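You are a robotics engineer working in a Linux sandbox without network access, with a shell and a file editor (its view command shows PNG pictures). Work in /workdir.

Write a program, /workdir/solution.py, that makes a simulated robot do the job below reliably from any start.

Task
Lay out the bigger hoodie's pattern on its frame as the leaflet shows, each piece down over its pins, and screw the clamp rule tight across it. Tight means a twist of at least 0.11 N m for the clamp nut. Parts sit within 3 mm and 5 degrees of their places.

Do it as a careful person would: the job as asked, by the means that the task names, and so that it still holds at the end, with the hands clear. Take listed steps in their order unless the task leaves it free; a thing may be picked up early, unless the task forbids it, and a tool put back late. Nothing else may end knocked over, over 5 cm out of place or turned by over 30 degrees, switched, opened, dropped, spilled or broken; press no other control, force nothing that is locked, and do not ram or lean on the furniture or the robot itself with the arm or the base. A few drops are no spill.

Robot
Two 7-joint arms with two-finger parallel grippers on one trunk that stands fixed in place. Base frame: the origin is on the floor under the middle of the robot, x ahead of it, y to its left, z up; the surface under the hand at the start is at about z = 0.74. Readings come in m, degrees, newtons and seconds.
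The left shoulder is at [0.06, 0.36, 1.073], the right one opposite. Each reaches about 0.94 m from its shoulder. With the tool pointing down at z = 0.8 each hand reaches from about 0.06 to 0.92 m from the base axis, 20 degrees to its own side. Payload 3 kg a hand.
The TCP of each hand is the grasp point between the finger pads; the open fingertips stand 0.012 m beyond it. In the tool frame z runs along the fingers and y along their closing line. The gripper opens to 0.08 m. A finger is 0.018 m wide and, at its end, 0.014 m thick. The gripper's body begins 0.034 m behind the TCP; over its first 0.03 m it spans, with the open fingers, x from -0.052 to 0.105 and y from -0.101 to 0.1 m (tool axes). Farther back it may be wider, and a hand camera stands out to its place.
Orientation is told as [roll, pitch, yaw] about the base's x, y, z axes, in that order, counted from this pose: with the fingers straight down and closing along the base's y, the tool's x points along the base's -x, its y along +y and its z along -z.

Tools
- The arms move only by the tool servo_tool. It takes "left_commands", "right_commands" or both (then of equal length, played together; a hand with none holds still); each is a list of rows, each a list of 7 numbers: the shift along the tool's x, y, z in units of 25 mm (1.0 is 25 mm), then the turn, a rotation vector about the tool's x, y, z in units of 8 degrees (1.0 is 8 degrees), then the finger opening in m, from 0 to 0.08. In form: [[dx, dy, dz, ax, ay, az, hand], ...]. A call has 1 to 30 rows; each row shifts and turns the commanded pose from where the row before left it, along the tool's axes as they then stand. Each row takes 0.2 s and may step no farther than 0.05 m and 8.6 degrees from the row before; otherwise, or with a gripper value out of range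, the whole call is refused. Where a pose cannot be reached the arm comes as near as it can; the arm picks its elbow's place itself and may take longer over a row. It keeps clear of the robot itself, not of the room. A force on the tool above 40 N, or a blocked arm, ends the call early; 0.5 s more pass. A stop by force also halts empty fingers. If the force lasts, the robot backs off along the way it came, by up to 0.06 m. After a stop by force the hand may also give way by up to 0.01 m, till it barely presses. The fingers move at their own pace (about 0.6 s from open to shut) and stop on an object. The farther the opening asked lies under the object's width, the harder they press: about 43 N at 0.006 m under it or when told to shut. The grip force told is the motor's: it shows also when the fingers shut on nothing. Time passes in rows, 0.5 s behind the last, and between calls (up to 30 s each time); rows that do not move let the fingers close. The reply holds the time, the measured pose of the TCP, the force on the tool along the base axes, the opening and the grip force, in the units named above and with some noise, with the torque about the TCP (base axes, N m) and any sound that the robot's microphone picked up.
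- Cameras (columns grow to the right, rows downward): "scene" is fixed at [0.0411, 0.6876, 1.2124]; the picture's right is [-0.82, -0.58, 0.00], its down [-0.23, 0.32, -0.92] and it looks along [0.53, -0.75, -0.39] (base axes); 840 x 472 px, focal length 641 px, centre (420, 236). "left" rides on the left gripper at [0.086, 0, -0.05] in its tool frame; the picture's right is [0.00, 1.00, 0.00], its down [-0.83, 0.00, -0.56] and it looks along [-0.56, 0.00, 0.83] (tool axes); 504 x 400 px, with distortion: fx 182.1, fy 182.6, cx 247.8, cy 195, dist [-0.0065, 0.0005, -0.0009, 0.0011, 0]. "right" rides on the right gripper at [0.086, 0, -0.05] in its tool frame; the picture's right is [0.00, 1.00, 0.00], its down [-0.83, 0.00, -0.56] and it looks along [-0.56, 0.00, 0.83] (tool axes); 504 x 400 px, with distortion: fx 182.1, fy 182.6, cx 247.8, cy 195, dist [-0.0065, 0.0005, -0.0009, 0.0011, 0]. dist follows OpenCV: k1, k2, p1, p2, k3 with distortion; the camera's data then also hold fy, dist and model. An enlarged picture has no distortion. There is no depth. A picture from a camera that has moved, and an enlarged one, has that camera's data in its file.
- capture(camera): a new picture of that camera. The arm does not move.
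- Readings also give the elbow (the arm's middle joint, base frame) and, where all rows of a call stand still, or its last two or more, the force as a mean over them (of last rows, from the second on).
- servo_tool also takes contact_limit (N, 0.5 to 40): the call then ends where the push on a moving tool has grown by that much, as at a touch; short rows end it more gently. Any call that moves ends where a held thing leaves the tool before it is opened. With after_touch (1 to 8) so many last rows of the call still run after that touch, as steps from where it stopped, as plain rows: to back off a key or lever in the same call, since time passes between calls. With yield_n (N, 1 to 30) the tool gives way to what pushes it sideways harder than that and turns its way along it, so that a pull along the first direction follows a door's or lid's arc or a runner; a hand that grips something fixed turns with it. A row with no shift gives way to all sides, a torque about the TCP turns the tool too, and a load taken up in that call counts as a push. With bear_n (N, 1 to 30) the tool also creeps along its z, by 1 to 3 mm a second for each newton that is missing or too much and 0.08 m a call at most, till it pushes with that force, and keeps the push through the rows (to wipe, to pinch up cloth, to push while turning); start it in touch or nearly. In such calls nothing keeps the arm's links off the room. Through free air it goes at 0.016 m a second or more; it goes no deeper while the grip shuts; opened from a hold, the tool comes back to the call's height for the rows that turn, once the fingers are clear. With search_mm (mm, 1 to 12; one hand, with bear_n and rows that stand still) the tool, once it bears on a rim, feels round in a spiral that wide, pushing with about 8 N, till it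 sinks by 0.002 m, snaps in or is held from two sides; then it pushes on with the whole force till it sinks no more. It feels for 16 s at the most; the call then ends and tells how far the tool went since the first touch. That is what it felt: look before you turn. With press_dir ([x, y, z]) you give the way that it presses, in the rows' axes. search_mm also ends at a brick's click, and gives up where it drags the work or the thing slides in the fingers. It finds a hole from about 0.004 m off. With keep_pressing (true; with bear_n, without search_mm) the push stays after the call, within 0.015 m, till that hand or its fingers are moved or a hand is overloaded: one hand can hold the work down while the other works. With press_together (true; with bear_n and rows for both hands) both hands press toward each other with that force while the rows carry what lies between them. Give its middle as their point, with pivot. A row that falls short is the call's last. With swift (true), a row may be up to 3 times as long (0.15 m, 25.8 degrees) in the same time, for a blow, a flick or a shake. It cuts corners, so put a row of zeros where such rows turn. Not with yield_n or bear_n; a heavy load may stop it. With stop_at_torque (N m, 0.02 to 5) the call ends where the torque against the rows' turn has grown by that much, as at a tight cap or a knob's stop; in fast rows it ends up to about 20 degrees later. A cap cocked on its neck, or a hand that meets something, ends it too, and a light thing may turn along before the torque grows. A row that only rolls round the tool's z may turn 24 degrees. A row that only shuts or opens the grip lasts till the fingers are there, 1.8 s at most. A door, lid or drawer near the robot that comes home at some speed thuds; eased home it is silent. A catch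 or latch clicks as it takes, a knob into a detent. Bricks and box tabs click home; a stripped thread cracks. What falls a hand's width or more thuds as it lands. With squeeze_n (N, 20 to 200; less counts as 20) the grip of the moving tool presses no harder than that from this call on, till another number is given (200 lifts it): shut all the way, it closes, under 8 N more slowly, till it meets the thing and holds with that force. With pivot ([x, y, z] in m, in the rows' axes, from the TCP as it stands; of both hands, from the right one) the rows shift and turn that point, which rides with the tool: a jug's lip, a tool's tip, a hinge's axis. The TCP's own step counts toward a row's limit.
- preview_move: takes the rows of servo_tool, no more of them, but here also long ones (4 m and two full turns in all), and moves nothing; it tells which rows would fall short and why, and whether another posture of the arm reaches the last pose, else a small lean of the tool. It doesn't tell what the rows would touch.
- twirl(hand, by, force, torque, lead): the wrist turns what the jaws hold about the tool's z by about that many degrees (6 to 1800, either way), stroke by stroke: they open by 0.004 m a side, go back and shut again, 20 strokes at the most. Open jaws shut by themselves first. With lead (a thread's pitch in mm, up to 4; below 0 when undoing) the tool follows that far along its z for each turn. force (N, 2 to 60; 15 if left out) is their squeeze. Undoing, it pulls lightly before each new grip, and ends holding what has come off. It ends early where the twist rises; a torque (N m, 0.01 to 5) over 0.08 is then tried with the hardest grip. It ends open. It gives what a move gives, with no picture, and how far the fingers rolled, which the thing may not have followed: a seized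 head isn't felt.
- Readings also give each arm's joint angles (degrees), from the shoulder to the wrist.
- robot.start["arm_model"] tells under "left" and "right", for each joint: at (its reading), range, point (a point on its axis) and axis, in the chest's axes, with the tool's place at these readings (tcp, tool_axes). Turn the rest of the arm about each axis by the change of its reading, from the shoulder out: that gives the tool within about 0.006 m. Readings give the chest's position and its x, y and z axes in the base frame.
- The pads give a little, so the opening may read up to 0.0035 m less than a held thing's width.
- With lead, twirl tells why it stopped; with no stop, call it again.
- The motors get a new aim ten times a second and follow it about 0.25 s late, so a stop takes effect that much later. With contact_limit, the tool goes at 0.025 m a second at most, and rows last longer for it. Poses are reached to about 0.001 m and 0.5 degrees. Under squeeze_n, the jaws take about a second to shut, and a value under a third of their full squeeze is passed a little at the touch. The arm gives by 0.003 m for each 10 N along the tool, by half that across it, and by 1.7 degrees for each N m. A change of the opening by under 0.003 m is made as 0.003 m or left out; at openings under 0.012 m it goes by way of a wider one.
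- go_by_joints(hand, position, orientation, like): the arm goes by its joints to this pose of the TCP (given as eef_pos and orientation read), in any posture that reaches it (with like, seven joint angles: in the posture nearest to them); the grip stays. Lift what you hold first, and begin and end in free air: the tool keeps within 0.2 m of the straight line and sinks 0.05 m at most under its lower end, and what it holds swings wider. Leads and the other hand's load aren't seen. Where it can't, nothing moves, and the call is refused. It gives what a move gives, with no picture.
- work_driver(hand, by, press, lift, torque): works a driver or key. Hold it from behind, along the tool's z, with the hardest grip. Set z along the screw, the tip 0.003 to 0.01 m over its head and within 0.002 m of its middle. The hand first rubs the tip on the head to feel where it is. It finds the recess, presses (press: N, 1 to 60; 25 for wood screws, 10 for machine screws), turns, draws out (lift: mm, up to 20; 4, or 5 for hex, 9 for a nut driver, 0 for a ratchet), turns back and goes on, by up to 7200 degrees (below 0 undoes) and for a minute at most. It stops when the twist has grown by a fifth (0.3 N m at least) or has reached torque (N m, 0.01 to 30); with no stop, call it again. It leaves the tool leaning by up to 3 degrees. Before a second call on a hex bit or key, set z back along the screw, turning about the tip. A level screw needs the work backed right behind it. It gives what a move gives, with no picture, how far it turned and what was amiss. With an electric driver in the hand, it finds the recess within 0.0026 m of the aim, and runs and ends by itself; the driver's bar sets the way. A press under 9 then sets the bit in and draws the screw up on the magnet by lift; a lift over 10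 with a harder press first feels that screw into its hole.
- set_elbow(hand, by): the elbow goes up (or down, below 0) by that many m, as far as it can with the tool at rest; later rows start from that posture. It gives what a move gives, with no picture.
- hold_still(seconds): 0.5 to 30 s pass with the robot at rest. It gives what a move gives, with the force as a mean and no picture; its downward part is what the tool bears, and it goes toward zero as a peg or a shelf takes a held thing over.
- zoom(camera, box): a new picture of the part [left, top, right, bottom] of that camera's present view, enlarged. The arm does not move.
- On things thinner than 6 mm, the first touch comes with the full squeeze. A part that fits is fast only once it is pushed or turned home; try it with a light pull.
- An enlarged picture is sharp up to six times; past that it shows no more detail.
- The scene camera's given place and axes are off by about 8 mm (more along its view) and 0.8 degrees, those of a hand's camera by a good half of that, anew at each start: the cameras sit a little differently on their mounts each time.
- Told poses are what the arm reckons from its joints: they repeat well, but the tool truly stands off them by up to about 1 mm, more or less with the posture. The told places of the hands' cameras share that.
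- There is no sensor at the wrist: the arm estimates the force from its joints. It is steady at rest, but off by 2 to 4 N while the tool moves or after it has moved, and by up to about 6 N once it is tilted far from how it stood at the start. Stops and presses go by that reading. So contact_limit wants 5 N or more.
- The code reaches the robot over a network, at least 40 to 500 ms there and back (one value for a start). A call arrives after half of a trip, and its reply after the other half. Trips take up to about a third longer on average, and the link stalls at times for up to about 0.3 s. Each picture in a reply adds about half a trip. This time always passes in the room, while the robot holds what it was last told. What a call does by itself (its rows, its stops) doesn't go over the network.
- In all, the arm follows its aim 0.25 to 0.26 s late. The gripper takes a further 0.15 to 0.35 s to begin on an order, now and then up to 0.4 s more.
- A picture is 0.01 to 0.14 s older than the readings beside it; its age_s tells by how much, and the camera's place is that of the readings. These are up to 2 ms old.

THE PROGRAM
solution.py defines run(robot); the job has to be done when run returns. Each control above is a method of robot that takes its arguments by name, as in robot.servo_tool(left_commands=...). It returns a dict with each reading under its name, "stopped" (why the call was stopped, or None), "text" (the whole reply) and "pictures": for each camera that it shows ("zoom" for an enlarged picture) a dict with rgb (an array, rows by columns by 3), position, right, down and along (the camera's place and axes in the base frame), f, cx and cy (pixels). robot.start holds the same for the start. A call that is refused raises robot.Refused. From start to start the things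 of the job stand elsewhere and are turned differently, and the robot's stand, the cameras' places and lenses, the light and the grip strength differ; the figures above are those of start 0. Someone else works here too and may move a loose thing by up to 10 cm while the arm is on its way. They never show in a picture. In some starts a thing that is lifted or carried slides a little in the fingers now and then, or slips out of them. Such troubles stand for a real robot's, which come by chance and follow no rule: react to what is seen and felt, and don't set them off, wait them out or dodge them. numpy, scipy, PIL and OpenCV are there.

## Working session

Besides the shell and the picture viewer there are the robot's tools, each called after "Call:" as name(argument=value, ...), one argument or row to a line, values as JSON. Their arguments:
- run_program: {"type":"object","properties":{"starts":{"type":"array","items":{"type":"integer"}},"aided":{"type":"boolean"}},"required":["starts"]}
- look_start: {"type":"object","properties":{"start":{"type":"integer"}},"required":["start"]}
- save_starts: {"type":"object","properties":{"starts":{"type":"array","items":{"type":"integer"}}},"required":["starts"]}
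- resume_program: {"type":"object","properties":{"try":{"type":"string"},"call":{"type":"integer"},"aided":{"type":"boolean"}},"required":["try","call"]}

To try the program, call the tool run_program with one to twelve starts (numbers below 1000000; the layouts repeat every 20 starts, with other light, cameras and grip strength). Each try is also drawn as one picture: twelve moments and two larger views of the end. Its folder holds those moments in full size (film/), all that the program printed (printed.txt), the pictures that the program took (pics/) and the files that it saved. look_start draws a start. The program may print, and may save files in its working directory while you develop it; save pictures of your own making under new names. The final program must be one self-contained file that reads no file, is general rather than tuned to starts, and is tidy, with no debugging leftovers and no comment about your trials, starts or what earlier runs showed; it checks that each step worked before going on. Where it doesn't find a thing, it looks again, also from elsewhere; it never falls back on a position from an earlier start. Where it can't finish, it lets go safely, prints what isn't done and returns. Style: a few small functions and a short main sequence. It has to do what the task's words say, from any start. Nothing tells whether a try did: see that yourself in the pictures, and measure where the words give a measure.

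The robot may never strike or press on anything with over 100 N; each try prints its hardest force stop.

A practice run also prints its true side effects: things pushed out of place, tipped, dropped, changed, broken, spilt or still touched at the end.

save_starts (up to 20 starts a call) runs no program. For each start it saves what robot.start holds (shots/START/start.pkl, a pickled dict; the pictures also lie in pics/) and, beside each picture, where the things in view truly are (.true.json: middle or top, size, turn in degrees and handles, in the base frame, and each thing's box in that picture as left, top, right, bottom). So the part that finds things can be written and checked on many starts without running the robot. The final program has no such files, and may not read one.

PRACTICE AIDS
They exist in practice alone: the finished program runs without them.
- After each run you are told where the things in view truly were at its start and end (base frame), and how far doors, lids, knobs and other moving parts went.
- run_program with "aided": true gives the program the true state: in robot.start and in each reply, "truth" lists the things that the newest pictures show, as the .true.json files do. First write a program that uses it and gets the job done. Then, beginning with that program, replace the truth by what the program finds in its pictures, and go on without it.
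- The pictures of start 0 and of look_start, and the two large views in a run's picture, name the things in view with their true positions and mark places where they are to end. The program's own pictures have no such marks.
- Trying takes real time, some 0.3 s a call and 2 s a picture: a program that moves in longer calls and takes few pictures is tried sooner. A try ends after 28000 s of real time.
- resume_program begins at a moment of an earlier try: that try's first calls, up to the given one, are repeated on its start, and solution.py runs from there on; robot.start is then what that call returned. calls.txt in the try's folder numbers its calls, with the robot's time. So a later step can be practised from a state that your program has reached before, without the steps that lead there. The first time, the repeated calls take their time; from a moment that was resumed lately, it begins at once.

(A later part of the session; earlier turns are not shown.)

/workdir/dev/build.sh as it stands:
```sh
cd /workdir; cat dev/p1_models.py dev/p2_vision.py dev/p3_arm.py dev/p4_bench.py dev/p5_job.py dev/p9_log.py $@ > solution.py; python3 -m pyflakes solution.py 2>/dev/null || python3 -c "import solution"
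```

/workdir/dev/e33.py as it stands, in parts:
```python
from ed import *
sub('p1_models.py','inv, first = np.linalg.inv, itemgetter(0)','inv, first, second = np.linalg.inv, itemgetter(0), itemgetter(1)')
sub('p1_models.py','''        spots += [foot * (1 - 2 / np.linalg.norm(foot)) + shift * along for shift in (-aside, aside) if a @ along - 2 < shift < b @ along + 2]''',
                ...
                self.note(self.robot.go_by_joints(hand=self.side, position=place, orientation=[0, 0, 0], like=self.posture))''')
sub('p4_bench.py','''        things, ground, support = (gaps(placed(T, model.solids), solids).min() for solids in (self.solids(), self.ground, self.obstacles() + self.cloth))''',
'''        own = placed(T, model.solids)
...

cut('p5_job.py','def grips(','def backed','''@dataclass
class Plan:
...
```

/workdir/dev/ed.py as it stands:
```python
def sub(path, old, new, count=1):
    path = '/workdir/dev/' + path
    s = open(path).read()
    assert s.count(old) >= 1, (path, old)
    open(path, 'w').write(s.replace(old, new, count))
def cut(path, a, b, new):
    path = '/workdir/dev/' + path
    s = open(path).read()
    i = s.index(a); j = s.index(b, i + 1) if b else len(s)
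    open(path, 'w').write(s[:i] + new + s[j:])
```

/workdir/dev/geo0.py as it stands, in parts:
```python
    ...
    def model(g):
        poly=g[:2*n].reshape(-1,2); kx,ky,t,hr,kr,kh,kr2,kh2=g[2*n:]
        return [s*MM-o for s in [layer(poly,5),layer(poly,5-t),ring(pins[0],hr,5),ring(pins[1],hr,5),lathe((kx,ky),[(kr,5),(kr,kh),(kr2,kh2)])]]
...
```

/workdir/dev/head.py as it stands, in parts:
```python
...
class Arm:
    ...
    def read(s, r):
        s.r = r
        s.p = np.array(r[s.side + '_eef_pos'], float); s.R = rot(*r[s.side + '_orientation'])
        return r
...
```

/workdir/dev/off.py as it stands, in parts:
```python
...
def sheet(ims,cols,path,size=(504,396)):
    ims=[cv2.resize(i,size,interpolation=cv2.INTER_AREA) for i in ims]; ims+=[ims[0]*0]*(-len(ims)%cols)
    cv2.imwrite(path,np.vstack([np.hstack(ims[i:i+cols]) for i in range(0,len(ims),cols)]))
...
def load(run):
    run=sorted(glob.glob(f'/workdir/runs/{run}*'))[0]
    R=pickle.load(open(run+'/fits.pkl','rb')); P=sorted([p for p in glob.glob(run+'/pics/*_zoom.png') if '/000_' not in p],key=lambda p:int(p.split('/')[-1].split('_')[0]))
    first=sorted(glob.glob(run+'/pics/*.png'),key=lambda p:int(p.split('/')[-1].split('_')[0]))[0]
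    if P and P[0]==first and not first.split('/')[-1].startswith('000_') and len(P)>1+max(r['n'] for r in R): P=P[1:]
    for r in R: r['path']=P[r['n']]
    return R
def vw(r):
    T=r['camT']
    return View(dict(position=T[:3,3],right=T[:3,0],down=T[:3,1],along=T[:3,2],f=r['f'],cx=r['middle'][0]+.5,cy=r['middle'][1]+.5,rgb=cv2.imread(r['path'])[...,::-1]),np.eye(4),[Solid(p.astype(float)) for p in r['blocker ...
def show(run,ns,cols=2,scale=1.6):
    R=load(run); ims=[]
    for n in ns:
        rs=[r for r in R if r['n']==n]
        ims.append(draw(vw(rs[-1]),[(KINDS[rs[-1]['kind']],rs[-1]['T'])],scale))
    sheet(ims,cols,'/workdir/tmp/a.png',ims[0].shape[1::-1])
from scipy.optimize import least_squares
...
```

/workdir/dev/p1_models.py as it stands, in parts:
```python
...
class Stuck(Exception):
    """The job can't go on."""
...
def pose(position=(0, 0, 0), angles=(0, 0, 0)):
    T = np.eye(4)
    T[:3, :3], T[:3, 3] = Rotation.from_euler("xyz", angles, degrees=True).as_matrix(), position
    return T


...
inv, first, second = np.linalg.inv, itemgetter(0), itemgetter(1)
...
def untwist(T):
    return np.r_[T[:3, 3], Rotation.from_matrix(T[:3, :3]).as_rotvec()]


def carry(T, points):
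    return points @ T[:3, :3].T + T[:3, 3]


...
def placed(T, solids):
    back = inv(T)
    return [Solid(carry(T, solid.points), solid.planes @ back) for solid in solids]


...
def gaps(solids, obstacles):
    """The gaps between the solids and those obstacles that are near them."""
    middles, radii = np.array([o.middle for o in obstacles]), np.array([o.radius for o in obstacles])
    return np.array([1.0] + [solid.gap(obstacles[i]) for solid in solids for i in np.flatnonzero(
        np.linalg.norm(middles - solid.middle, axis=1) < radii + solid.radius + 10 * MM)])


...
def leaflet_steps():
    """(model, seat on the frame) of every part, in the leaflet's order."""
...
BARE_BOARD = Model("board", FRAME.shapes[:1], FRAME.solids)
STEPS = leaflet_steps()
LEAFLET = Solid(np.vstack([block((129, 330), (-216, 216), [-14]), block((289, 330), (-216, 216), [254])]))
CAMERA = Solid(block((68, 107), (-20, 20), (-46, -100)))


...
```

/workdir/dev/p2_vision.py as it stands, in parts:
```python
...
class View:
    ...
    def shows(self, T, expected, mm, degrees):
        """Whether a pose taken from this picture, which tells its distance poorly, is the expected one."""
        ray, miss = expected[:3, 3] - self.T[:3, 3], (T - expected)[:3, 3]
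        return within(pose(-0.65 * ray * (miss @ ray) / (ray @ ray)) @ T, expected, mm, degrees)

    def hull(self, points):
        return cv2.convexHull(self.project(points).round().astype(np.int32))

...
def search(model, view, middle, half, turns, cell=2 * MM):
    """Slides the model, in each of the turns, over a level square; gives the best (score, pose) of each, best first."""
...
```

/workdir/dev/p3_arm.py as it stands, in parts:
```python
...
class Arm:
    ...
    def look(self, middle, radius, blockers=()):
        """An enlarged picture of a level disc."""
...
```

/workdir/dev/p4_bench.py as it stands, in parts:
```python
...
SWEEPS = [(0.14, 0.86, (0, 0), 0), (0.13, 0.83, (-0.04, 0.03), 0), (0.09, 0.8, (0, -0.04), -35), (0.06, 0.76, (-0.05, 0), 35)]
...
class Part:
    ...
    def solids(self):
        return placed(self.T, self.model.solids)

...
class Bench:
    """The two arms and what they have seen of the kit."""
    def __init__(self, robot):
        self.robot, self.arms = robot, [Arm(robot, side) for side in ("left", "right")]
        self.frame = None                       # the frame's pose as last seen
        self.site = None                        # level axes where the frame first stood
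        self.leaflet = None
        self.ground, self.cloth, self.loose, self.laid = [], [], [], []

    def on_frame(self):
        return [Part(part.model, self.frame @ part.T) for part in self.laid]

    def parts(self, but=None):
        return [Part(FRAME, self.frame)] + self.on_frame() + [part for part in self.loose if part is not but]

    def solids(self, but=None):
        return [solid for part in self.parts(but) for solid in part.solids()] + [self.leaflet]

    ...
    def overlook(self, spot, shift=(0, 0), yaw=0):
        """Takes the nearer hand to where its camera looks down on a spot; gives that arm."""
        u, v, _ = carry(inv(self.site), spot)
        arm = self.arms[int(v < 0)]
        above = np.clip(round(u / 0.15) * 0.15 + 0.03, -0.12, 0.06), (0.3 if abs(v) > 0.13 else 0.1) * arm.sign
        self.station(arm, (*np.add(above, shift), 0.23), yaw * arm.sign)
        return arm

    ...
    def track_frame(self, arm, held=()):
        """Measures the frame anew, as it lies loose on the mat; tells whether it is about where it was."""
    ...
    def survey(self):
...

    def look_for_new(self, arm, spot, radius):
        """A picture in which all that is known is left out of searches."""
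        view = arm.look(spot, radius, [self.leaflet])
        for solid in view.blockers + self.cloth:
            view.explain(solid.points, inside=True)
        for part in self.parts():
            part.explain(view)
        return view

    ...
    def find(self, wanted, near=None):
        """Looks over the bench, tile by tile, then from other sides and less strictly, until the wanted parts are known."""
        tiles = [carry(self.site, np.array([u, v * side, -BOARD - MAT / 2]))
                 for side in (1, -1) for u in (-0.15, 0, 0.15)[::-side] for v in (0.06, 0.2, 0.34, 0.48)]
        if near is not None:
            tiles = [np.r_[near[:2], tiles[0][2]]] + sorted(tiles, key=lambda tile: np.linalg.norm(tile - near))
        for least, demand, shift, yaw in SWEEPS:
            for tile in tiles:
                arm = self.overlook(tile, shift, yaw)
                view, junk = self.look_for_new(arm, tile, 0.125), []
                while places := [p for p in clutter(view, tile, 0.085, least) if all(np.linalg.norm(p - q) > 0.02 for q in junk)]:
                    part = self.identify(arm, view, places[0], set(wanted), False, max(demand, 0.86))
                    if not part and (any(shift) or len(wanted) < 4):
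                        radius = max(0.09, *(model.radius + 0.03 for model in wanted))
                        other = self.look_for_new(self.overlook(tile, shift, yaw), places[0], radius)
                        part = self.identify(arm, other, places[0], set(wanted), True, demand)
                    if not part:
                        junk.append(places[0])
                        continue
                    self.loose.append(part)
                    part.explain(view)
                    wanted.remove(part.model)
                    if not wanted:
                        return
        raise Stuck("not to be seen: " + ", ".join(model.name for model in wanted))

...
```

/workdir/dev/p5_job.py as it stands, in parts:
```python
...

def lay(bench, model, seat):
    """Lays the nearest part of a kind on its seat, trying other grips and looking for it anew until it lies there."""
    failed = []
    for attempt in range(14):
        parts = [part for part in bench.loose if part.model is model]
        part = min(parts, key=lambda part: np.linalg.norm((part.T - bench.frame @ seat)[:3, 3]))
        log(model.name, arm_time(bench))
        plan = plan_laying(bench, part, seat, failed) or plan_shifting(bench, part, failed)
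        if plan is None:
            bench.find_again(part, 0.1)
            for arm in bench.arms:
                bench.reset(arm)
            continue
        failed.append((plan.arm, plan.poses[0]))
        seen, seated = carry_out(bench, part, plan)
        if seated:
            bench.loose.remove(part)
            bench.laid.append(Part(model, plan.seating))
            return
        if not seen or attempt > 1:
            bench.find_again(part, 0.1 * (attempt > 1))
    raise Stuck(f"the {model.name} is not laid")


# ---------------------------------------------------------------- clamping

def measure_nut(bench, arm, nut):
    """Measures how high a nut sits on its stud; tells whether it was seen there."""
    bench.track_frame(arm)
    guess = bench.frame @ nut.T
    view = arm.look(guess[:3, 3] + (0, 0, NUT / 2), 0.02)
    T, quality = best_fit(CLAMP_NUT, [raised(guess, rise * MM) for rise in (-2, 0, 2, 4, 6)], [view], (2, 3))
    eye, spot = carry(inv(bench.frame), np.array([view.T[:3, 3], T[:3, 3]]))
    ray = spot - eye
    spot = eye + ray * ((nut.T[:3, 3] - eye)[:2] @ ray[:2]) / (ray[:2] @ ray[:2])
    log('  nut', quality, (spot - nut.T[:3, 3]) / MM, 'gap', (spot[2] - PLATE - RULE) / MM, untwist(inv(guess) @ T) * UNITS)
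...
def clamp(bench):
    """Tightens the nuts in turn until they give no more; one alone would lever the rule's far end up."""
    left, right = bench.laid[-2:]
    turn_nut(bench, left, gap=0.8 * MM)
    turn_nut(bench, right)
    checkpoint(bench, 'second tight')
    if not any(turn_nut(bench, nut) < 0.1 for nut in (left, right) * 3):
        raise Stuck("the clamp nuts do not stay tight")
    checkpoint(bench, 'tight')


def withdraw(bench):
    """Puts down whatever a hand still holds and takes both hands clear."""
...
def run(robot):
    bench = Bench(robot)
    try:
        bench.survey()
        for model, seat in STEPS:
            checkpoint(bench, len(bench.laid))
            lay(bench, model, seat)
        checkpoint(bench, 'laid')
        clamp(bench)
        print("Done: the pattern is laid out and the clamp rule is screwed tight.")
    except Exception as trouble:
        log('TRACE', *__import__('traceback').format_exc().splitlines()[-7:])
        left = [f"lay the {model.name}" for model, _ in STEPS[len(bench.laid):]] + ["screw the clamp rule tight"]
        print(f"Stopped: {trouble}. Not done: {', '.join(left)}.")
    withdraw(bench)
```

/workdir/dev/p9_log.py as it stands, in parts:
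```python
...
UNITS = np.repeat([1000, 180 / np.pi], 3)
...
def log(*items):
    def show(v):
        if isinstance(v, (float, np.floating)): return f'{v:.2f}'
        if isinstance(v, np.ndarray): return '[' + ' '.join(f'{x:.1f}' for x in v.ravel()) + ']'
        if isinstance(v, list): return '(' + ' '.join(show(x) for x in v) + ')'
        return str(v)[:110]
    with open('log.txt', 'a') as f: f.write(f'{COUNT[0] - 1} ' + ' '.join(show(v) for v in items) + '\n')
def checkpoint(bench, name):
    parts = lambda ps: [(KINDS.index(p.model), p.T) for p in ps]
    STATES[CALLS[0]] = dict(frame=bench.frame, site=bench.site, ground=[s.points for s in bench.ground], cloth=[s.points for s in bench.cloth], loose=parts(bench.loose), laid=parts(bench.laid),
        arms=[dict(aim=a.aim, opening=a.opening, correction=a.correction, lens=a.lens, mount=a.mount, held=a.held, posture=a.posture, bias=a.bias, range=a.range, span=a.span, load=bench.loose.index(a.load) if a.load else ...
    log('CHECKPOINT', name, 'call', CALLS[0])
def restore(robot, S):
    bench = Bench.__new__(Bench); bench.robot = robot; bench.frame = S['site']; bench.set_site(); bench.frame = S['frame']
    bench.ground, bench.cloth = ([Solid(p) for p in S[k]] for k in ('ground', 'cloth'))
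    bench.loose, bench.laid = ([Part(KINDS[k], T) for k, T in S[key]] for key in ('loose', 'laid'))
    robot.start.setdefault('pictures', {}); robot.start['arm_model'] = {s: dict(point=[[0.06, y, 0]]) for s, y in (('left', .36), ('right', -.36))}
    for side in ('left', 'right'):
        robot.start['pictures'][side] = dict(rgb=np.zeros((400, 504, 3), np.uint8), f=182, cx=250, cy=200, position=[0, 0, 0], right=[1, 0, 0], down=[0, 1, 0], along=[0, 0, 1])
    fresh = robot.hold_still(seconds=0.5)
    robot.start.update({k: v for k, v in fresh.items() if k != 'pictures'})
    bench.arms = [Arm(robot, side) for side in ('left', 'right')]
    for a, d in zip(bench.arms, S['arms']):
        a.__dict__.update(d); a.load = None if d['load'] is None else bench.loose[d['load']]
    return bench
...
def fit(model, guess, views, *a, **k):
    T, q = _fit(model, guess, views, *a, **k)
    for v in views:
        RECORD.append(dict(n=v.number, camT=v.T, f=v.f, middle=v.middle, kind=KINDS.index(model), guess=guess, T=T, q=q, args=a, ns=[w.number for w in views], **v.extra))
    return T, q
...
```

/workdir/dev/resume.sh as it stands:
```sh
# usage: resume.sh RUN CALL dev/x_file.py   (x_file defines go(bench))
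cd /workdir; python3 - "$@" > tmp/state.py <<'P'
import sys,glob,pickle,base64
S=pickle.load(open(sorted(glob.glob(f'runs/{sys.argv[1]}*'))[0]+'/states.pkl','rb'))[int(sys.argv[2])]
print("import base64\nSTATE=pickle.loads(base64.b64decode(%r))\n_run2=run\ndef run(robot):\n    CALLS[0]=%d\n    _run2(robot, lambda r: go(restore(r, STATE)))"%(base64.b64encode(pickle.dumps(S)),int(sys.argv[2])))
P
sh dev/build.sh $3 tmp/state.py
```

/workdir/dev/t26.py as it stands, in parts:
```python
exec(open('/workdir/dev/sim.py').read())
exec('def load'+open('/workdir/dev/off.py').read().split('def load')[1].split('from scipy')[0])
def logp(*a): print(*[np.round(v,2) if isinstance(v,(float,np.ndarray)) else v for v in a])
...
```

```bash
cd /workdir/dev && cat > e34.py <<'E'
from ed import *
sub('p1_models.py', '''STEPS = leaflet_steps()
''', '''STEPS = leaflet_steps()
*PIECES, RULE_STEP, LEFT_NUT, RIGHT_NUT = range(len(STEPS))
UNCOVERED = [step for step in PIECES if gaps(placed(STEPS[step][1], STEPS[step][0].solids), CLAMP_RULE.solids).min() > 0]
''')
sub('p4_bench.py', '''        self.ground, self.cloth, self.loose, self.laid = [], [], [], []

    def on_frame(self):
        return [Part(part.model, self.frame @ part.T) for part in self.laid]

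    def parts(self, but=None):
        return [Part(FRAME, self.frame)] + self.on_frame() + [part for part in self.loose if part is not but]
''', '''        self.ground, self.cloth, self.loose = [], [], []
        self.laid = {}                          # the parts on their seats, by the numbers of their steps

    def on_frame(self, but=None):
        return [Part(part.model, self.frame @ part.T) for part in self.laid.values() if part is not but]

    def parts(self, but=None):
        return [Part(FRAME, self.frame)] + self.on_frame(but) + [part for part in self.loose if part is not but]
''')
s=open('p4_bench.py').read()
s+='''
    def still_seated(self, arm, part):
        seat = self.frame @ part.T
        view = arm.look(seat[:3, 3], part.model.radius + 0.01, self.solids(but=part) + placed(self.frame, POSTS))
        T, quality = fit(part.model, seat, [view], (2, 3))
        log('  seated', arm.side, part.model.name, quality, untwist(inv(seat) @ T) * UNITS, view.shows(T, seat, 2, 3))
        return quality > 0.55 and view.shows(T, seat, 2, 3)

    def inspect(self, steps):
        """Tells whether these steps' pieces are on their seats; those that no picture shows there are looked for."""
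        for (_, _, shift, yaw), side in product(SWEEPS, (-1, 1)):
            arm = self.overlook(carry(self.site, np.array([0, 0.1 * side, 0])), shift, yaw)
            self.track_frame(arm)
            steps = [step for step in steps if not self.still_seated(arm, self.laid[step])]
            if not steps:
                return True
        strays = [self.laid.pop(step) for step in steps]
        self.find([part.model for part in strays], carry(self.frame, strays[0].T[:3, 3]))
        return False
'''
open('p4_bench.py','w').write(s)
sub('p5_job.py', '''def lay(bench, model, seat):
    """Lays the nearest part of a kind on its seat, trying other grips and looking for it anew until it lies there."""
    failed = []
''', '''def lay(bench, step):
    """Lays the nearest part that a step takes, trying other grips and looking for it anew until it lies on its seat."""
    (model, seat), failed = STEPS[step], []
    checkpoint(bench, step)
''')
sub('p5_job.py', '''            bench.laid.append(Part(model, plan.seating))
''', '''            bench.laid[step] = Part(model, plan.seating)
''')
sub('p5_job.py', '''    raise Stuck(f"the {model.name} is not laid")
''', '''    raise Stuck(f"the {model.name} is not laid")


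def lay_out(bench, steps):
    """Lays the pieces that are not on their seats, in the leaflet's order, until all are seen there together."""
    for _ in range(4):
        for step in steps:
            if step not in bench.laid:
                lay(bench, step)
        checkpoint(bench, 'inspect')
        if bench.inspect(steps):
            return
    raise Stuck("the pieces do not stay on their pins")
''')
sub('p5_job.py', "left, right = bench.laid[-2:]", "left, right = bench.laid[LEFT_NUT], bench.laid[RIGHT_NUT]")
cut('p5_job.py', '''    bench = Bench(robot)
    try:''', None, '''    bench, tight = Bench(robot), False
    try:
        bench.survey()
        lay_out(bench, PIECES)
        for step in (RULE_STEP, LEFT_NUT, RIGHT_NUT):
            lay(bench, step)
        checkpoint(bench, 'laid')
        clamp(bench)
        tight = True
        lay_out(bench, UNCOVERED)
        print("Done: the pattern is laid out and the clamp rule is screwed tight.")
    except Exception as trouble:
        log('TRACE', *__import__('traceback').format_exc().splitlines()[-7:])
        undone = [f"lay the {model.name}" for step, (model, _) in enumerate(STEPS) if step not in bench.laid]
        print(f"Stopped: {trouble}. Not done: {', '.join(undone + ['screw the clamp rule tight'] * (not tight))}.")
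    withdraw(bench)
''')
sub('p9_log.py', "laid=parts(bench.laid),", "laid=parts(bench.laid.values()), steps=list(bench.laid),")
sub('p9_log.py', "for key in ('loose', 'laid'))\n", "for key in ('loose', 'laid'))\n    bench.laid = dict(zip(S.get('steps', range(19)), bench.laid))\n")
E
python3 e34.py; cd ..; cat > tmp/q.py <<'E'
exec(open('/workdir/dev/p1_models.py').read())
print([(s,STEPS[s][0].name) for s in UNCOVERED])
E
python3 tmp/q.py
```

```text
[(0, 'hood gusset'), (1, 'neck insert'), (5, 'hood half'), (6, 'hood half'), (7, 'yoke'), (8, 'yoke'), (9, 'hem band'), (12, 'cuff'), (13, 'cuff')]
```

```bash
cd /workdir && cat > dev/x_inspect.py <<'E'


def go(bench):
    try:
        for (_, _, shift, yaw), side in product(SWEEPS[:3], (-1, 1)):
            arm = bench.overlook(carry(bench.site, np.array([0, 0.1 * side, 0])), shift, yaw)
            bench.track_frame(arm)
            for step in PIECES: bench.still_seated(arm, bench.laid[step])
        lay_out(bench, UNCOVERED)
        print('laid')
    except Stuck as e: print('stuck', e)
    withdraw(bench)
E
sh dev/resume.sh 033_start60 764 dev/x_inspect.py
```

```text
(no output)
```

Call:
resume_program(
  try="033_start60",
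  call=764,
)

```text
start 60: the program ran to its end; ended at 2111 s after 510 calls; force stops 0; side effects: none; picture: runs/034_start60/film.png
truly, at the start (base frame, m): front piece middle [0.5, 0.265, 0.76], turned -86.0 degrees; front piece middle [0.68, -0.255, 0.76], turned -93.0 degrees; yoke piece middle [0.71, -0.34, 0.76], turned -78.0 degrees; yoke piece middle [0.62, 0.175, 0.76], turned -98.0 degrees; side panel middle [0.51, 0.195, 0.76], turned -93.0 degrees; side panel middle [0.464, -0.39, 0.76], turned 142.0 degrees; sleeve piece middle [0.51, -0.255, 0.76], turned -87.0 degrees; sleeve piece middle [0.63, 0.265, 0.76], turned -94.0 degrees; cuff piece middle [0.581, 0.367, 0.751], turned -159.0 degrees; cuff piece middle [0.585, -0.34, 0.76], turned -104.0 degrees; hood half middle [0.705, 0.185, 0.76], turned -75.0 degrees; hood half middle [0.595, -0.265, 0.76], turned -110.0 degrees; centre strip middle [0.5, -0.312, 0.76], turned -90.0 degrees; neck insert middle [0.647, -0.34, 0.76], turned -65.0 degrees; hood gusset middle [0.51, 0.15, 0.76], turned -85.0 degrees; hem band middle [0.476, -0.102, 0.76], turned -90.0 degrees
truly, at the end (base frame, m): front piece middle [0.581, -0.075, 0.774], turned -90.0 degrees; front piece middle [0.581, -0.003, 0.774], turned -90.0 degrees; yoke piece middle [0.651, -0.074, 0.774], turned -90.0 degrees; yoke piece middle [0.65, -0.003, 0.774], turned -89.0 degrees; side panel middle [0.581, 0.032, 0.774], turned -90.0 degrees; side panel middle [0.581, -0.111, 0.774], turned -90.0 degrees; sleeve piece middle [0.606, -0.144, 0.774], turned -90.0 degrees; sleeve piece middle [0.604, 0.066, 0.774], turned -90.0 degrees; cuff piece middle [0.543, 0.066, 0.774], turned 90.0 degrees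; cuff piece middle [0.544, -0.144, 0.774], turned -90.0 degrees; hood half middle [0.699, -0.07, 0.774], turned -90.0 degrees; hood half middle [0.748, -0.032, 0.772], turned 62.0 degrees; centre strip middle [0.581, -0.039, 0.774], turned -90.0 degrees; neck insert middle [0.651, -0.039, 0.774], turned -90.0 degrees; hood gusset middle [0.699, -0.039, 0.774], turned -90.0 degrees; hem band middle [0.524, -0.039, 0.774], turned -90.0 degrees
stuck not to be seen: hood half
```

```bash
cd /workdir && python3 - <<'E'
import re,collections
L=open('runs/034_start60/log.txt').read().splitlines()
S=[l for l in L if ' seated ' in l]
for k in range(16):
    print(S[k].split()[3:5], ' '.join(re.search(r' (\d\.\d\d) \[',S[k+16*j]).group(1)+('T' if 'True' in S[k+16*j] else 'f') for j in range(6)))
for l in S[:16]: print(l)
rest=[l for l in L[L.index(S[95])+1:]]
print(len(rest)); print('\n'.join(l[:120] for l in rest if 'junk' not in l)[:3500])
print([l for l in rest if 'junk' in l][:12])
E
```

```text
['hood', 'gusset'] 0.91T 0.89T 0.95T 0.94T 0.85T 0.91T
['neck', 'insert'] 0.94T 0.85T 0.95T 0.96T 0.96T 0.95T
['centre', 'strip'] 0.89T 0.96T 0.90T 0.93T 0.97T 0.91T
['front', '0.77'] 0.77T 0.59f 0.93T 0.66T 0.89T 0.63f
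['front', '0.67'] 0.67T 0.68f 0.88T 0.72T 0.84T 0.61f
['hood', 'half'] 0.17T 0.21T 0.21T 0.18T 0.20f 0.27T
['hood', 'half'] 0.98T 0.89T 0.98T 0.93T 1.00T 0.97T
['yoke', '0.93'] 0.93T 0.83T 0.90T 0.83T 0.93T 0.92T
['yoke', '0.88'] 0.88T 0.92T 0.91T 0.89T 0.89T 0.87T
['hem', 'band'] 0.87f 0.89T 0.82T 0.82T 0.93T 0.93T
['side', 'panel'] 0.95T 0.82T 0.95T 0.96T 0.96T 0.80T
['side', 'panel'] 0.87T 0.96T 0.90T 0.93T 0.90T 0.97T
['cuff', '0.76'] 0.76T 0.79T 0.84T 0.75T 0.74T 0.77T
['cuff', '0.80'] 0.80T 0.79T 0.79T 0.71T 0.74T 0.78T
['sleeve', '0.89'] 0.89T 0.84T 0.92T 0.88T 0.90T 0.81T
['sleeve', '0.81'] 0.81T 0.93T 0.90T 0.87T 0.86T 0.92T
1   seated right hood gusset 0.91 [0.3 -0.4 -0.4 -0.4 0.2 -0.1] True
2   seated right neck insert 0.94 [0.8 0.0 -0.9 0.1 0.2 -0.0] True
3   seated right centre strip 0.89 [0.4 0.2 -0.4 0.6 0.8 0.1] True
4   seated right front 0.77 [-0.0 0.1 -0.1 -0.6 1.3 0.4] True
5   seated right front 0.67 [-0.3 0.1 -1.0 0.4 1.0 0.1] True
6   seated right hood half 0.17 [-0.8 -1.2 -0.8 0.6 0.5 0.5] True
7   seated right hood half 0.98 [-0.3 -0.4 0.5 -0.0 0.6 -0.2] True
8   seated right yoke 0.93 [0.5 0.3 -0.7 -0.1 0.4 0.8] True
9   seated right yoke 0.88 [0.8 0.0 -0.9 0.1 0.0 0.1] True
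10   seated right hem band 0.87 [-0.1 0.4 0.8 -0.4 3.0 -0.1] False
11   seated right side panel 0.95 [0.2 0.2 -0.3 0.1 1.9 0.9] True
12   seated right side panel 0.87 [-0.2 0.1 -1.3 1.0 0.8 0.0] True
13   seated right cuff 0.76 [0.1 0.9 -0.9 0.1 1.0 0.1] True
14   seated right cuff 0.80 [0.1 0.2 -2.6 0.0 -1.5 -0.0] True
15   seated right sleeve 0.89 [0.2 -0.3 0.6 -0.1 0.4 0.2] True
16   seated right sleeve 0.81 [0.4 -0.5 0.4 -0.9 0.1 0.2] True
150
101 CHECKPOINT inspect call 878
102   frame 1.00 0.80 [-1.2 -1.2 0.1 0.1 0.0 0.3]
103   seated right hood gusset 0.93 [0.3 -0.2 -0.4 -0.4 0.2 -0.1] True
104   seated right neck insert 0.90 [0.9 0.1 -0.9 0.1 0.1 -0.1] True
105   seated right hood half 0.18 [-0.6 -1.3 -0.4 1.1 -0.1 0.6] True
106   seated right hood half 0.95 [-0.1 -0.3 0.3 0.0 0.6 -0.2] True
107   seated right yoke 0.93 [0.6 0.4 -0.9 -0.0 0.4 0.8] True
108   seated right yoke 0.89 [0.8 0.0 -0.8 0.1 0.0 0.1] True
109   seated right hem band 0.86 [0.0 0.3 1.1 -0.4 3.2 -0.1] False
110   seated right cuff 0.73 [0.2 1.0 -1.1 0.2 1.0 0.1] True
111   seated right cuff 0.79 [-0.0 0.2 -2.5 0.1 -1.6 -0.0] True
112   frame 1.00 0.84 [0.9 1.2 -0.4 -0.1 0.0 -0.3]
113   seated left hood half 0.22 [-0.9 0.0 -0.1 -1.7 -0.1 0.2] True
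114   seated left hem band 0.83 [0.2 0.6 1.9 0.3 2.3 -0.1] True
115   frame 1.00 0.87 [-0.6 -0.7 0.3 0.1 -0.0 0.3]
116   seated right hood half 0.20 [-0.7 -1.5 -0.5 0.6 0.1 0.7] True
117   frame 1.00 0.87 [0.9 0.8 -0.2 0.0 0.1 -0.3]
118   seated left hood half 0.21 [-0.8 0.4 -0.8 -0.5 0.3 0.0] True
119   frame 1.00 0.93 [-1.2 -1.5 0.1 0.1 -0.0 0.2]
120   seated right hood half 0.26 [-1.0 -0.9 -1.8 -1.6 1.6 1.1] False
121   frame 1.00 0.85 [1.1 1.4 -0.1 -0.1 -0.1 -0.2]
122   seated left hood half 0.24 [-0.8 0.2 -0.2 -0.4 -0.0 0.1] True
123   frame 1.00 0.82 [-1.1 -0.9 -0.2 0.1 -0.1 0.3]
124   seated right hood half 0.23 [-0.6 -1.5 -0.3 -0.8 -0.3 -0.2] True
125   frame 1.00 0.84 [0.8 0.3 -0.2 0.0 0.1 -0.3]
126   seated left hood half 0.18 [-0.4 -1.2 0.1 0.5 -1.5 0.3] True
141   seen hood half 4 0.13 [73.3 -170.5 21.8] 63.64
159   seen hood half 8 0.14 [-225.4 -444.1 5.7] 86.71
177   seen hood half 4 0.11 [-87.5 153.2 -17.0] 58.87
204   seen hood half 8 0.22 [-10.1 170.0 14.0] 62.36
206   seen hood half 8 0.31 [56.9 173.1 17.3] 61.42
208   seen hood half 8 0.24 [-57.9 173.5 18.6] 61.29
212   seen hood half 4 0.23 [73.8 -161.4 18.3] 128.94
214   seen hood half 4 0.12 [62.1 -167.6 7.1] 127.99
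217   seen hood half 2 0.22 [25.5 -167.9 17.3] 129.25
219   seen hood half 6 0.25 [-11.5 -169.2 19.0] 50.98
221   seen hood half 4 0.28 [-68.6 -163.8 11.9] 129.12
225   seen hood half 2 0.13 [-100.5 175.9 22.8] 61.21
230   seen hood half 2 0.26 [-74.9 -165.9 4.5] 127.98
264   seen hood half 8 0.18 [-76.7 198.5 10.2] 87.64
266   seen hood half 8 0.18 [-71.3 198.8 12.6] 92.21
269   seen hood half 8 0.71 [-110.6 46.9 -23.2] 66.70
271   seen hood half 8 0.70 [-107.9 15.3 -30.0] 66.88
273   seen hood half 2 0.36 [-118.8 77.4 -5.4] 66.77
280   seen hood half 2 -0.06 [-71.9 -192.5 -8.5] 107.41
283   seen hood half 8 0.64 [-111.5 1.2 -22.8] 66.82
285   seen hood half 4 0.69 [-112.3 -59.3 -22.1] 66.45
288   seen hood half 2 0.49 [-111.8 133.1 -21.4] 66.66
297   seen hood half 6 0.53 [-114.3 -126.6 -15.5] 67.01
['128   junk [85.2 125.5 8.9]', '129   junk [85.2 125.5 8.9]', '131   junk [92.0 -125.3 8.9]', '132   junk [92.0 -125.3 8.9]', '132   junk [90.3 -86.9 8.9]', '133   junk [90.3 -86.9 8.9]', '135   junk [84.8 132.9 8.9]', '136   junk [84.8 133.0 8.9]', '139   junk [90.7 -131.9 8.9]', '157   junk [-233.9 -445.8 -18.3]', '161   junk [85.1 124.6 8.9]', '162   junk [85.1 124.6 8.9]']
```

```bash
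cd /workdir && cat > dev/t35.py <<'E'
exec(open('/workdir/dev/off.py').read())
R=load('034_start60')
import glob
ims=[]
for n in [102,112,119,121]:
    r=[r for r in R if r['n']==n][-1]
    v=vw(r)
    S=pickle.load(open('/workdir/runs/034_start60/states.pkl','rb')); S=list(S.values())[0]
    im=cv2.resize(cv2.imread(r['path']),None,fx=1.8,fy=1.8,interpolation=cv2.INTER_CUBIC)
    P=carry(S['site'],LEAFLET.points); h=(v.hull(P)*1.8).astype(np.int32); cv2.polylines(im,[h],True,(0,0,255),1)
    cv2.putText(im,str(n),(10,30),0,1,(0,0,255),2); ims.append(im)
sheet(ims,2,'/workdir/tmp/a.png',(900,714))
E
python3 dev/t35.py
```

```text
(no output)
```

View /workdir/tmp/a.png

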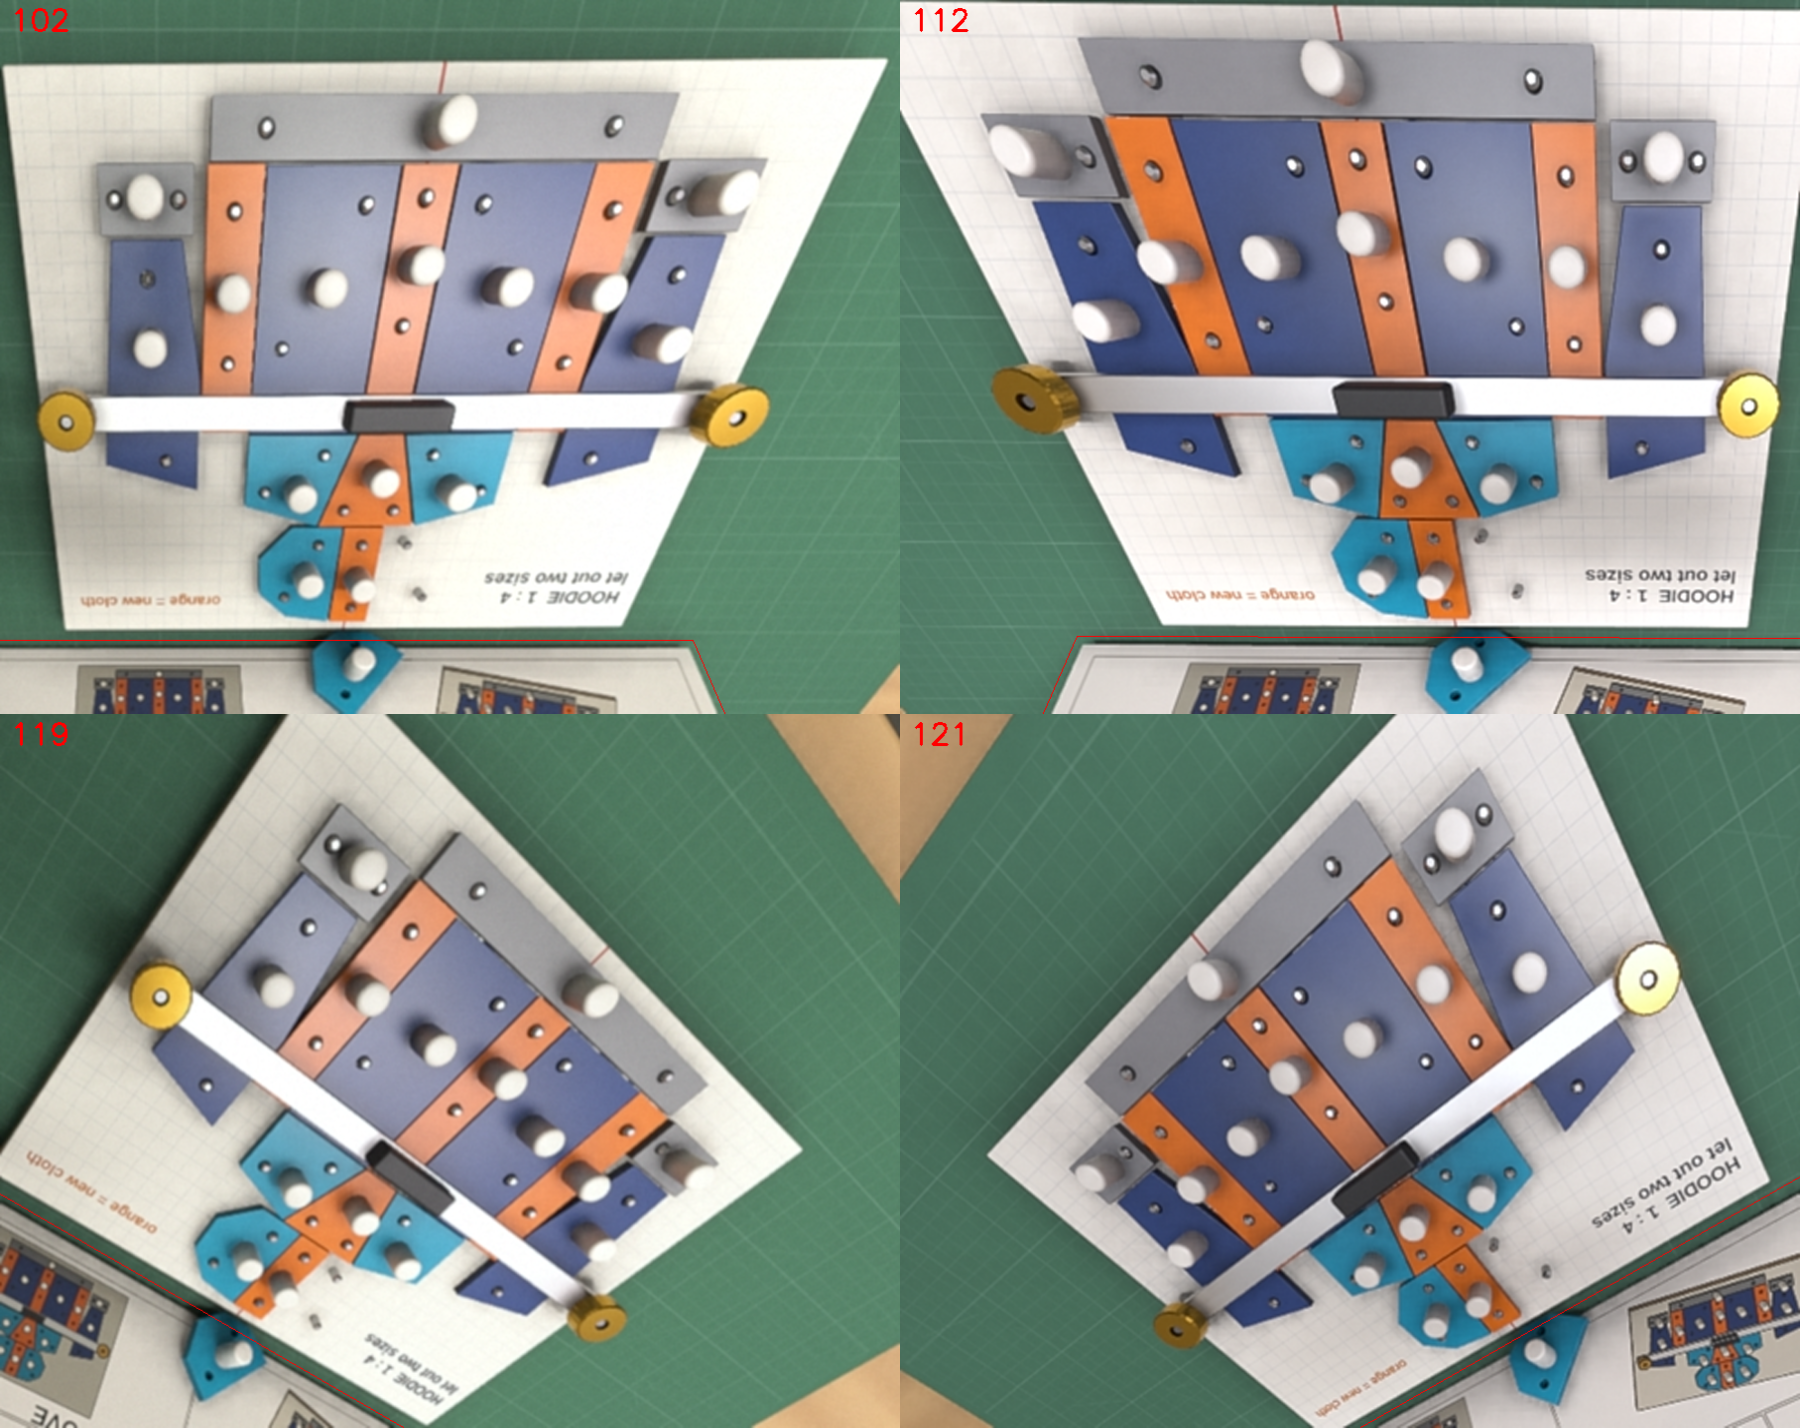

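```bash
cd /workdir/dev && cat > e35.py <<'E'
from ed import *
sub('p4_bench.py', '''    def look_for_new(self, arm, spot, radius):
        """A picture in which all that is known is left out of searches."""
        view = arm.look(spot, radius, [self.leaflet])
        for solid in view.blockers + self.cloth:
''', '''    def look_for_new(self, arm, spot, radius, foot):
        """A picture in which all that is known is left out of searches, but for so high a foot of the leaflet."""
        view = arm.look(spot, radius, [self.leaflet])
        for solid in arm.solids() + self.cloth + placed(self.site @ pose((0.6 * foot, 0, foot)), [LEAFLET]):
''')
sub('p4_bench.py', '''                arm = self.overlook(tile, shift, yaw)
                view, junk = self.look_for_new(arm, tile, 0.125), []
''', '''                arm, foot = self.overlook(tile, shift, yaw), 0.05 * any(shift)
                view, junk = self.look_for_new(arm, tile, 0.125, foot), []
''')
sub('p4_bench.py', "places[0], radius)\n", "places[0], radius, foot)\n")
sub('p4_bench.py', "view.shows(T, seat, 2, 3))\n        return quality > 0.55 and view.shows(T, seat, 2, 3)", "view.shows(T, seat, 3, 5))\n        return quality > 0.5 and view.shows(T, seat, 3, 5)")
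E
python3 e35.py; cd ..; cat > dev/x_inspect.py <<'E'


def go(bench):
    try:
        lay_out(bench, UNCOVERED)
        print('laid')
    except Stuck as e: print('stuck', e)
    withdraw(bench)
E
sh dev/resume.sh 033_start60 764 dev/x_inspect.py
```

```text
(no output)
```

Call:
resume_program(
  try="033_start60",
  call=764,
)

```text
start 60: the program ran to its end; ended at 1651 s after 191 calls; force stops 0; side effects: none; picture: runs/035_start60/film.png
truly, at the start (base frame, m): front piece middle [0.5, 0.265, 0.76], turned -86.0 degrees; front piece middle [0.68, -0.255, 0.76], turned -93.0 degrees; yoke piece middle [0.71, -0.34, 0.76], turned -78.0 degrees; yoke piece middle [0.62, 0.175, 0.76], turned -98.0 degrees; side panel middle [0.51, 0.195, 0.76], turned -93.0 degrees; side panel middle [0.464, -0.39, 0.76], turned 142.0 degrees; sleeve piece middle [0.51, -0.255, 0.76], turned -87.0 degrees; sleeve piece middle [0.63, 0.265, 0.76], turned -94.0 degrees; cuff piece middle [0.581, 0.367, 0.751], turned -159.0 degrees; cuff piece middle [0.585, -0.34, 0.76], turned -104.0 degrees; hood half middle [0.705, 0.185, 0.76], turned -75.0 degrees; hood half middle [0.595, -0.265, 0.76], turned -110.0 degrees; centre strip middle [0.5, -0.312, 0.76], turned -90.0 degrees; neck insert middle [0.647, -0.34, 0.76], turned -65.0 degrees; hood gusset middle [0.51, 0.15, 0.76], turned -85.0 degrees; hem band middle [0.476, -0.102, 0.76], turned -90.0 degrees
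truly, at the end (base frame, m): front piece middle [0.581, -0.075, 0.774], turned -90.0 degrees; front piece middle [0.581, -0.003, 0.774], turned -90.0 degrees; yoke piece middle [0.651, -0.074, 0.774], turned -90.0 degrees; yoke piece middle [0.65, -0.003, 0.774], turned -89.0 degrees; side panel middle [0.581, 0.032, 0.774], turned -90.0 degrees; side panel middle [0.581, -0.111, 0.774], turned -90.0 degrees; sleeve piece middle [0.606, -0.144, 0.774], turned -90.0 degrees; sleeve piece middle [0.604, 0.066, 0.774], turned -90.0 degrees; cuff piece middle [0.543, 0.066, 0.774], turned 90.0 degrees; cuff piece middle [0.544, -0.144, 0.774], turned -90.0 degrees; hood half middle [0.699, -0.07, 0.774], turned -90.0 degrees; hood half middle [0.699, -0.007, 0.774], turned -90.0 degrees; centre strip middle [0.581, -0.039, 0.774], turned -90.0 degrees; neck insert middle [0.651, -0.039, 0.774], turned -90.0 degrees; hood gusset middle [0.699, -0.039, 0.774], turned -90.0 degrees; hem band middle [0.524, -0.039, 0.774], turned -90.0 degrees
laid
```

```bash
cd /workdir; grep -v "junk\|seated" runs/035_start60/log.txt | cut -c1-140 | tail -70
```

```text
-1 CHECKPOINT inspect call 765
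0   frame 1.00 0.82 [-0.6 -0.3 0.6 0.1 -0.2 0.1]
10   frame 1.00 0.81 [0.8 0.9 -0.1 -0.1 0.0 -0.3]
12   frame 1.00 0.90 [-0.7 -0.5 0.2 0.1 -0.1 0.3]
14   frame 1.00 0.85 [0.5 0.5 0.0 -0.1 0.2 -0.3]
16   frame 1.00 0.96 [-0.7 -0.9 0.1 0.0 -0.1 0.3]
18   frame 1.00 0.84 [1.1 1.0 -0.2 -0.1 -0.0 -0.2]
20   frame 1.00 0.85 [-1.1 -0.7 -0.2 -0.0 -0.2 0.3]
22   frame 1.00 0.82 [1.0 -0.1 -0.0 0.0 0.0 -0.3]
37   seen hood half 4 0.17 [67.6 -170.7 22.1] 63.64
55   seen hood half 8 0.09 [-226.4 -436.5 -9.5] 86.71
57 move failed left False [57.7 1.0 -1.3 -0.0 -0.0 -0.0] (33.70 74.30 17.40 26.20 -17.00 80.50 41.60)
57   unwound left (-16.00 -19.30 -16.90 141.70 -6.50 57.00 -28.30) [419.9 600.2 1049.9]
57 move failed left False [57.8 0.2 -0.8 -0.0 -0.1 -0.0] (35.50 72.70 9.90 28.50 -9.60 79.10 40.50)
58   seen hood half 8 1.03 [139.1 8.4 6.4] 56.40
58 CHECKPOINT 5 call 881
58 hood half 1542.50
58   plan 1.29 right ([-0.9 36.6 176.0])
59   track 0.91 [0.0 -0.5 -0.0 -0.5 0.7 0.2]
60   track 0.86 [0.0 0.3 0.3 -0.2 0.0 0.0]
60   both  0.87 [-0.5 -0.3 0.5 -0.5 0.2 0.1]
60   width 11.90 36.20
60   plan 0.15 right ([-0.2 -20.0 0.0])
60   STOP 899 7 (right hand): the force on the tool changed by as much as was asked; the commanded pose now lies on the row' s line, as far 
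60 move failed right True [0.3 -0.2 -0.6 0.0 -0.1 -0.4] (4.80 32.60 0.20 135.60 14.00 -8.40 -9.70)
61   track 0.95 [0.7 1.2 0.1 -0.1 0.3 -1.0]
61   unwound right (10.20 -24.80 -41.70 141.10 -18.80 59.20 -18.90) [419.9 -600.6 1050.2]
62   frame 1.00 0.79 [0.0 0.8 0.2 -0.0 0.2 -0.0]
62 hood half 1596.00
62   plan 0.97 right ([0.0 0.2 9.5] [-0.1 -0.1 50.2])
63   track 0.97 [-0.2 -0.3 0.3 0.0 0.2 -0.1]
64   track 0.87 [0.2 0.6 -0.8 1.0 -0.4 -0.1]
64   both  0.90 [0.2 0.3 -0.5 0.4 -0.5 -0.2]
64   width 11.60 36.00
65   held 0.86 [-0.2 0.6 0.0 -1.9 0.7 0.2] [0.1 -0.0 22.6] -0.13
66   frame 1.00 0.82 [0.3 -0.7 -0.1 0.2 0.0 0.3]
66   miss [0.6 1.8 1.3]
67   held 0.84 [-0.2 0.2 0.3 3.0 -0.5 0.1] [-0.0 0.0 22.2] -0.23
68   frame 1.00 0.86 [-0.0 -0.2 -0.1 -0.1 -0.2 -0.2]
68   miss [0.3 1.2 1.2]
69   held 0.86 [-0.1 -0.1 -0.1 0.1 -0.1 -0.0] [-0.1 0.0 22.3] -0.16
70   frame 1.00 0.77 [0.3 0.2 0.2 -0.0 0.3 0.1]
70   miss [0.4 0.4 0.4]
70   down [0.2 -0.5 0.5 -0.1 -0.8 0.0] (-0.90 0.10 1.50)
71   track 0.95 [-0.2 0.3 -0.3 -0.1 1.1 0.1]
72   frame 1.00 0.79 [-0.2 -0.1 0.0 0.0 -0.2 -0.0]
72   lies [0.2 -0.1 -0.0 -0.2 0.4 0.2]
72 CHECKPOINT inspect call 943
73   frame 1.00 0.79 [-1.2 -0.0 0.1 -0.0 -0.0 0.1]
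```

View /workdir/runs/035_start60/film.png

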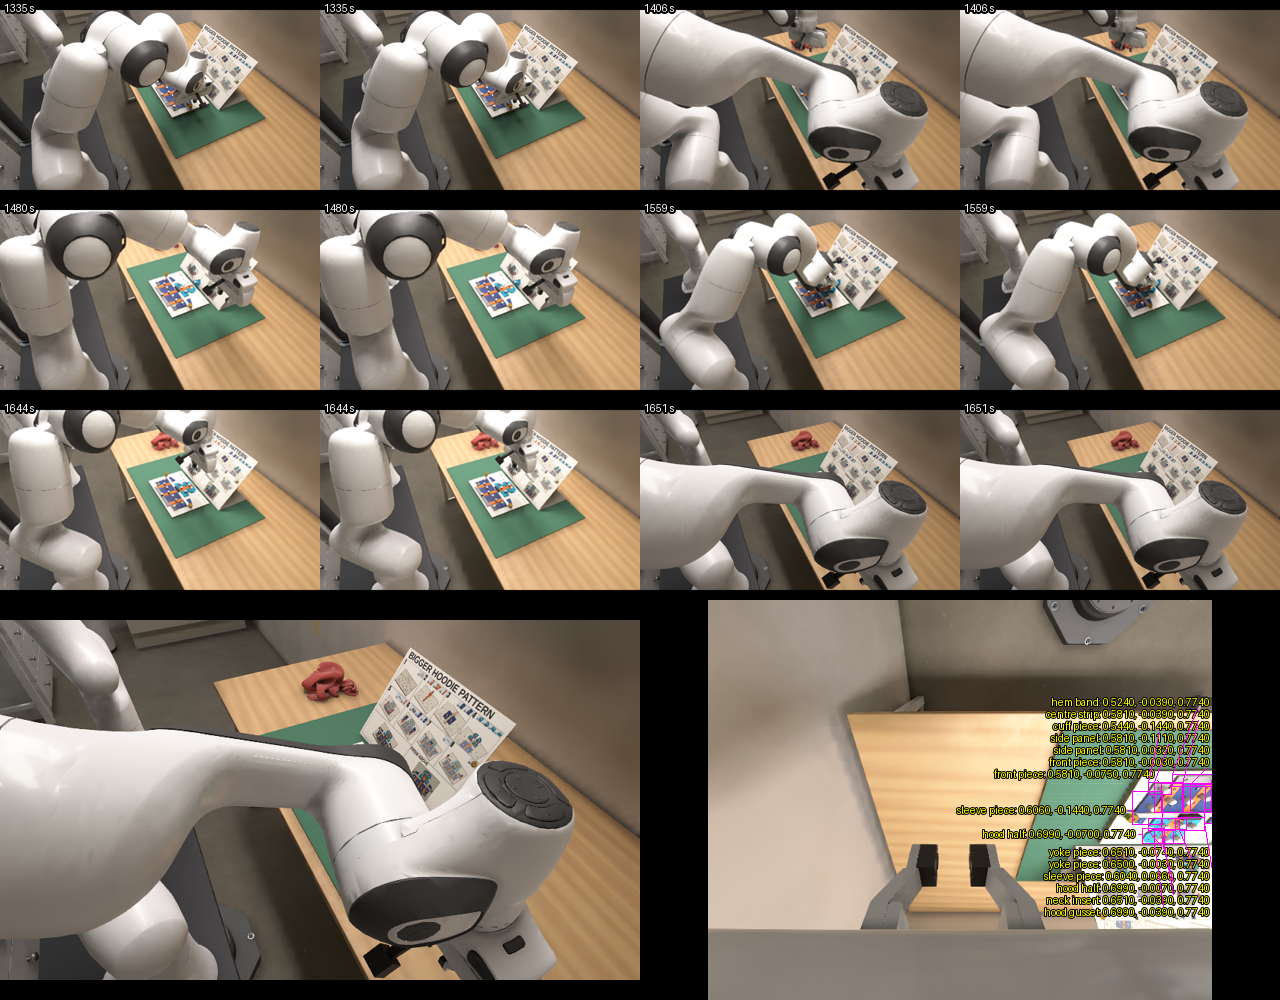

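```bash
cd /workdir && ls runs/033_start42/film | tail -8; python3 - <<'E'
import cv2,glob,numpy as np,pickle
ims=[]
for r in sorted(glob.glob('runs/033_*')+glob.glob('runs/031_*')):
    im=cv2.imread(r+'/film.png')
    S=list(pickle.load(open(r+'/states.pkl','rb')).values())[0]
    im=im[600:1000,708:1212].copy(); cv2.putText(im,r[5:]+' y%.3f'%S['site'][1,3],(5,25),0,0.8,(0,0,255),2); ims.append(cv2.resize(im,(320,254)))
ims+=[ims[0]*0]*(-len(ims)%6)
cv2.imwrite('tmp/a.png',np.vstack([np.hstack(ims[i:i+6]) for i in range(0,len(ims),6)]))
E
```

```text
04_230s.png
05_358s.png
06_494s.png
07_718s.png
08_842s.png
09_1037s.png
10_1262s.png
11_1568s.png
```

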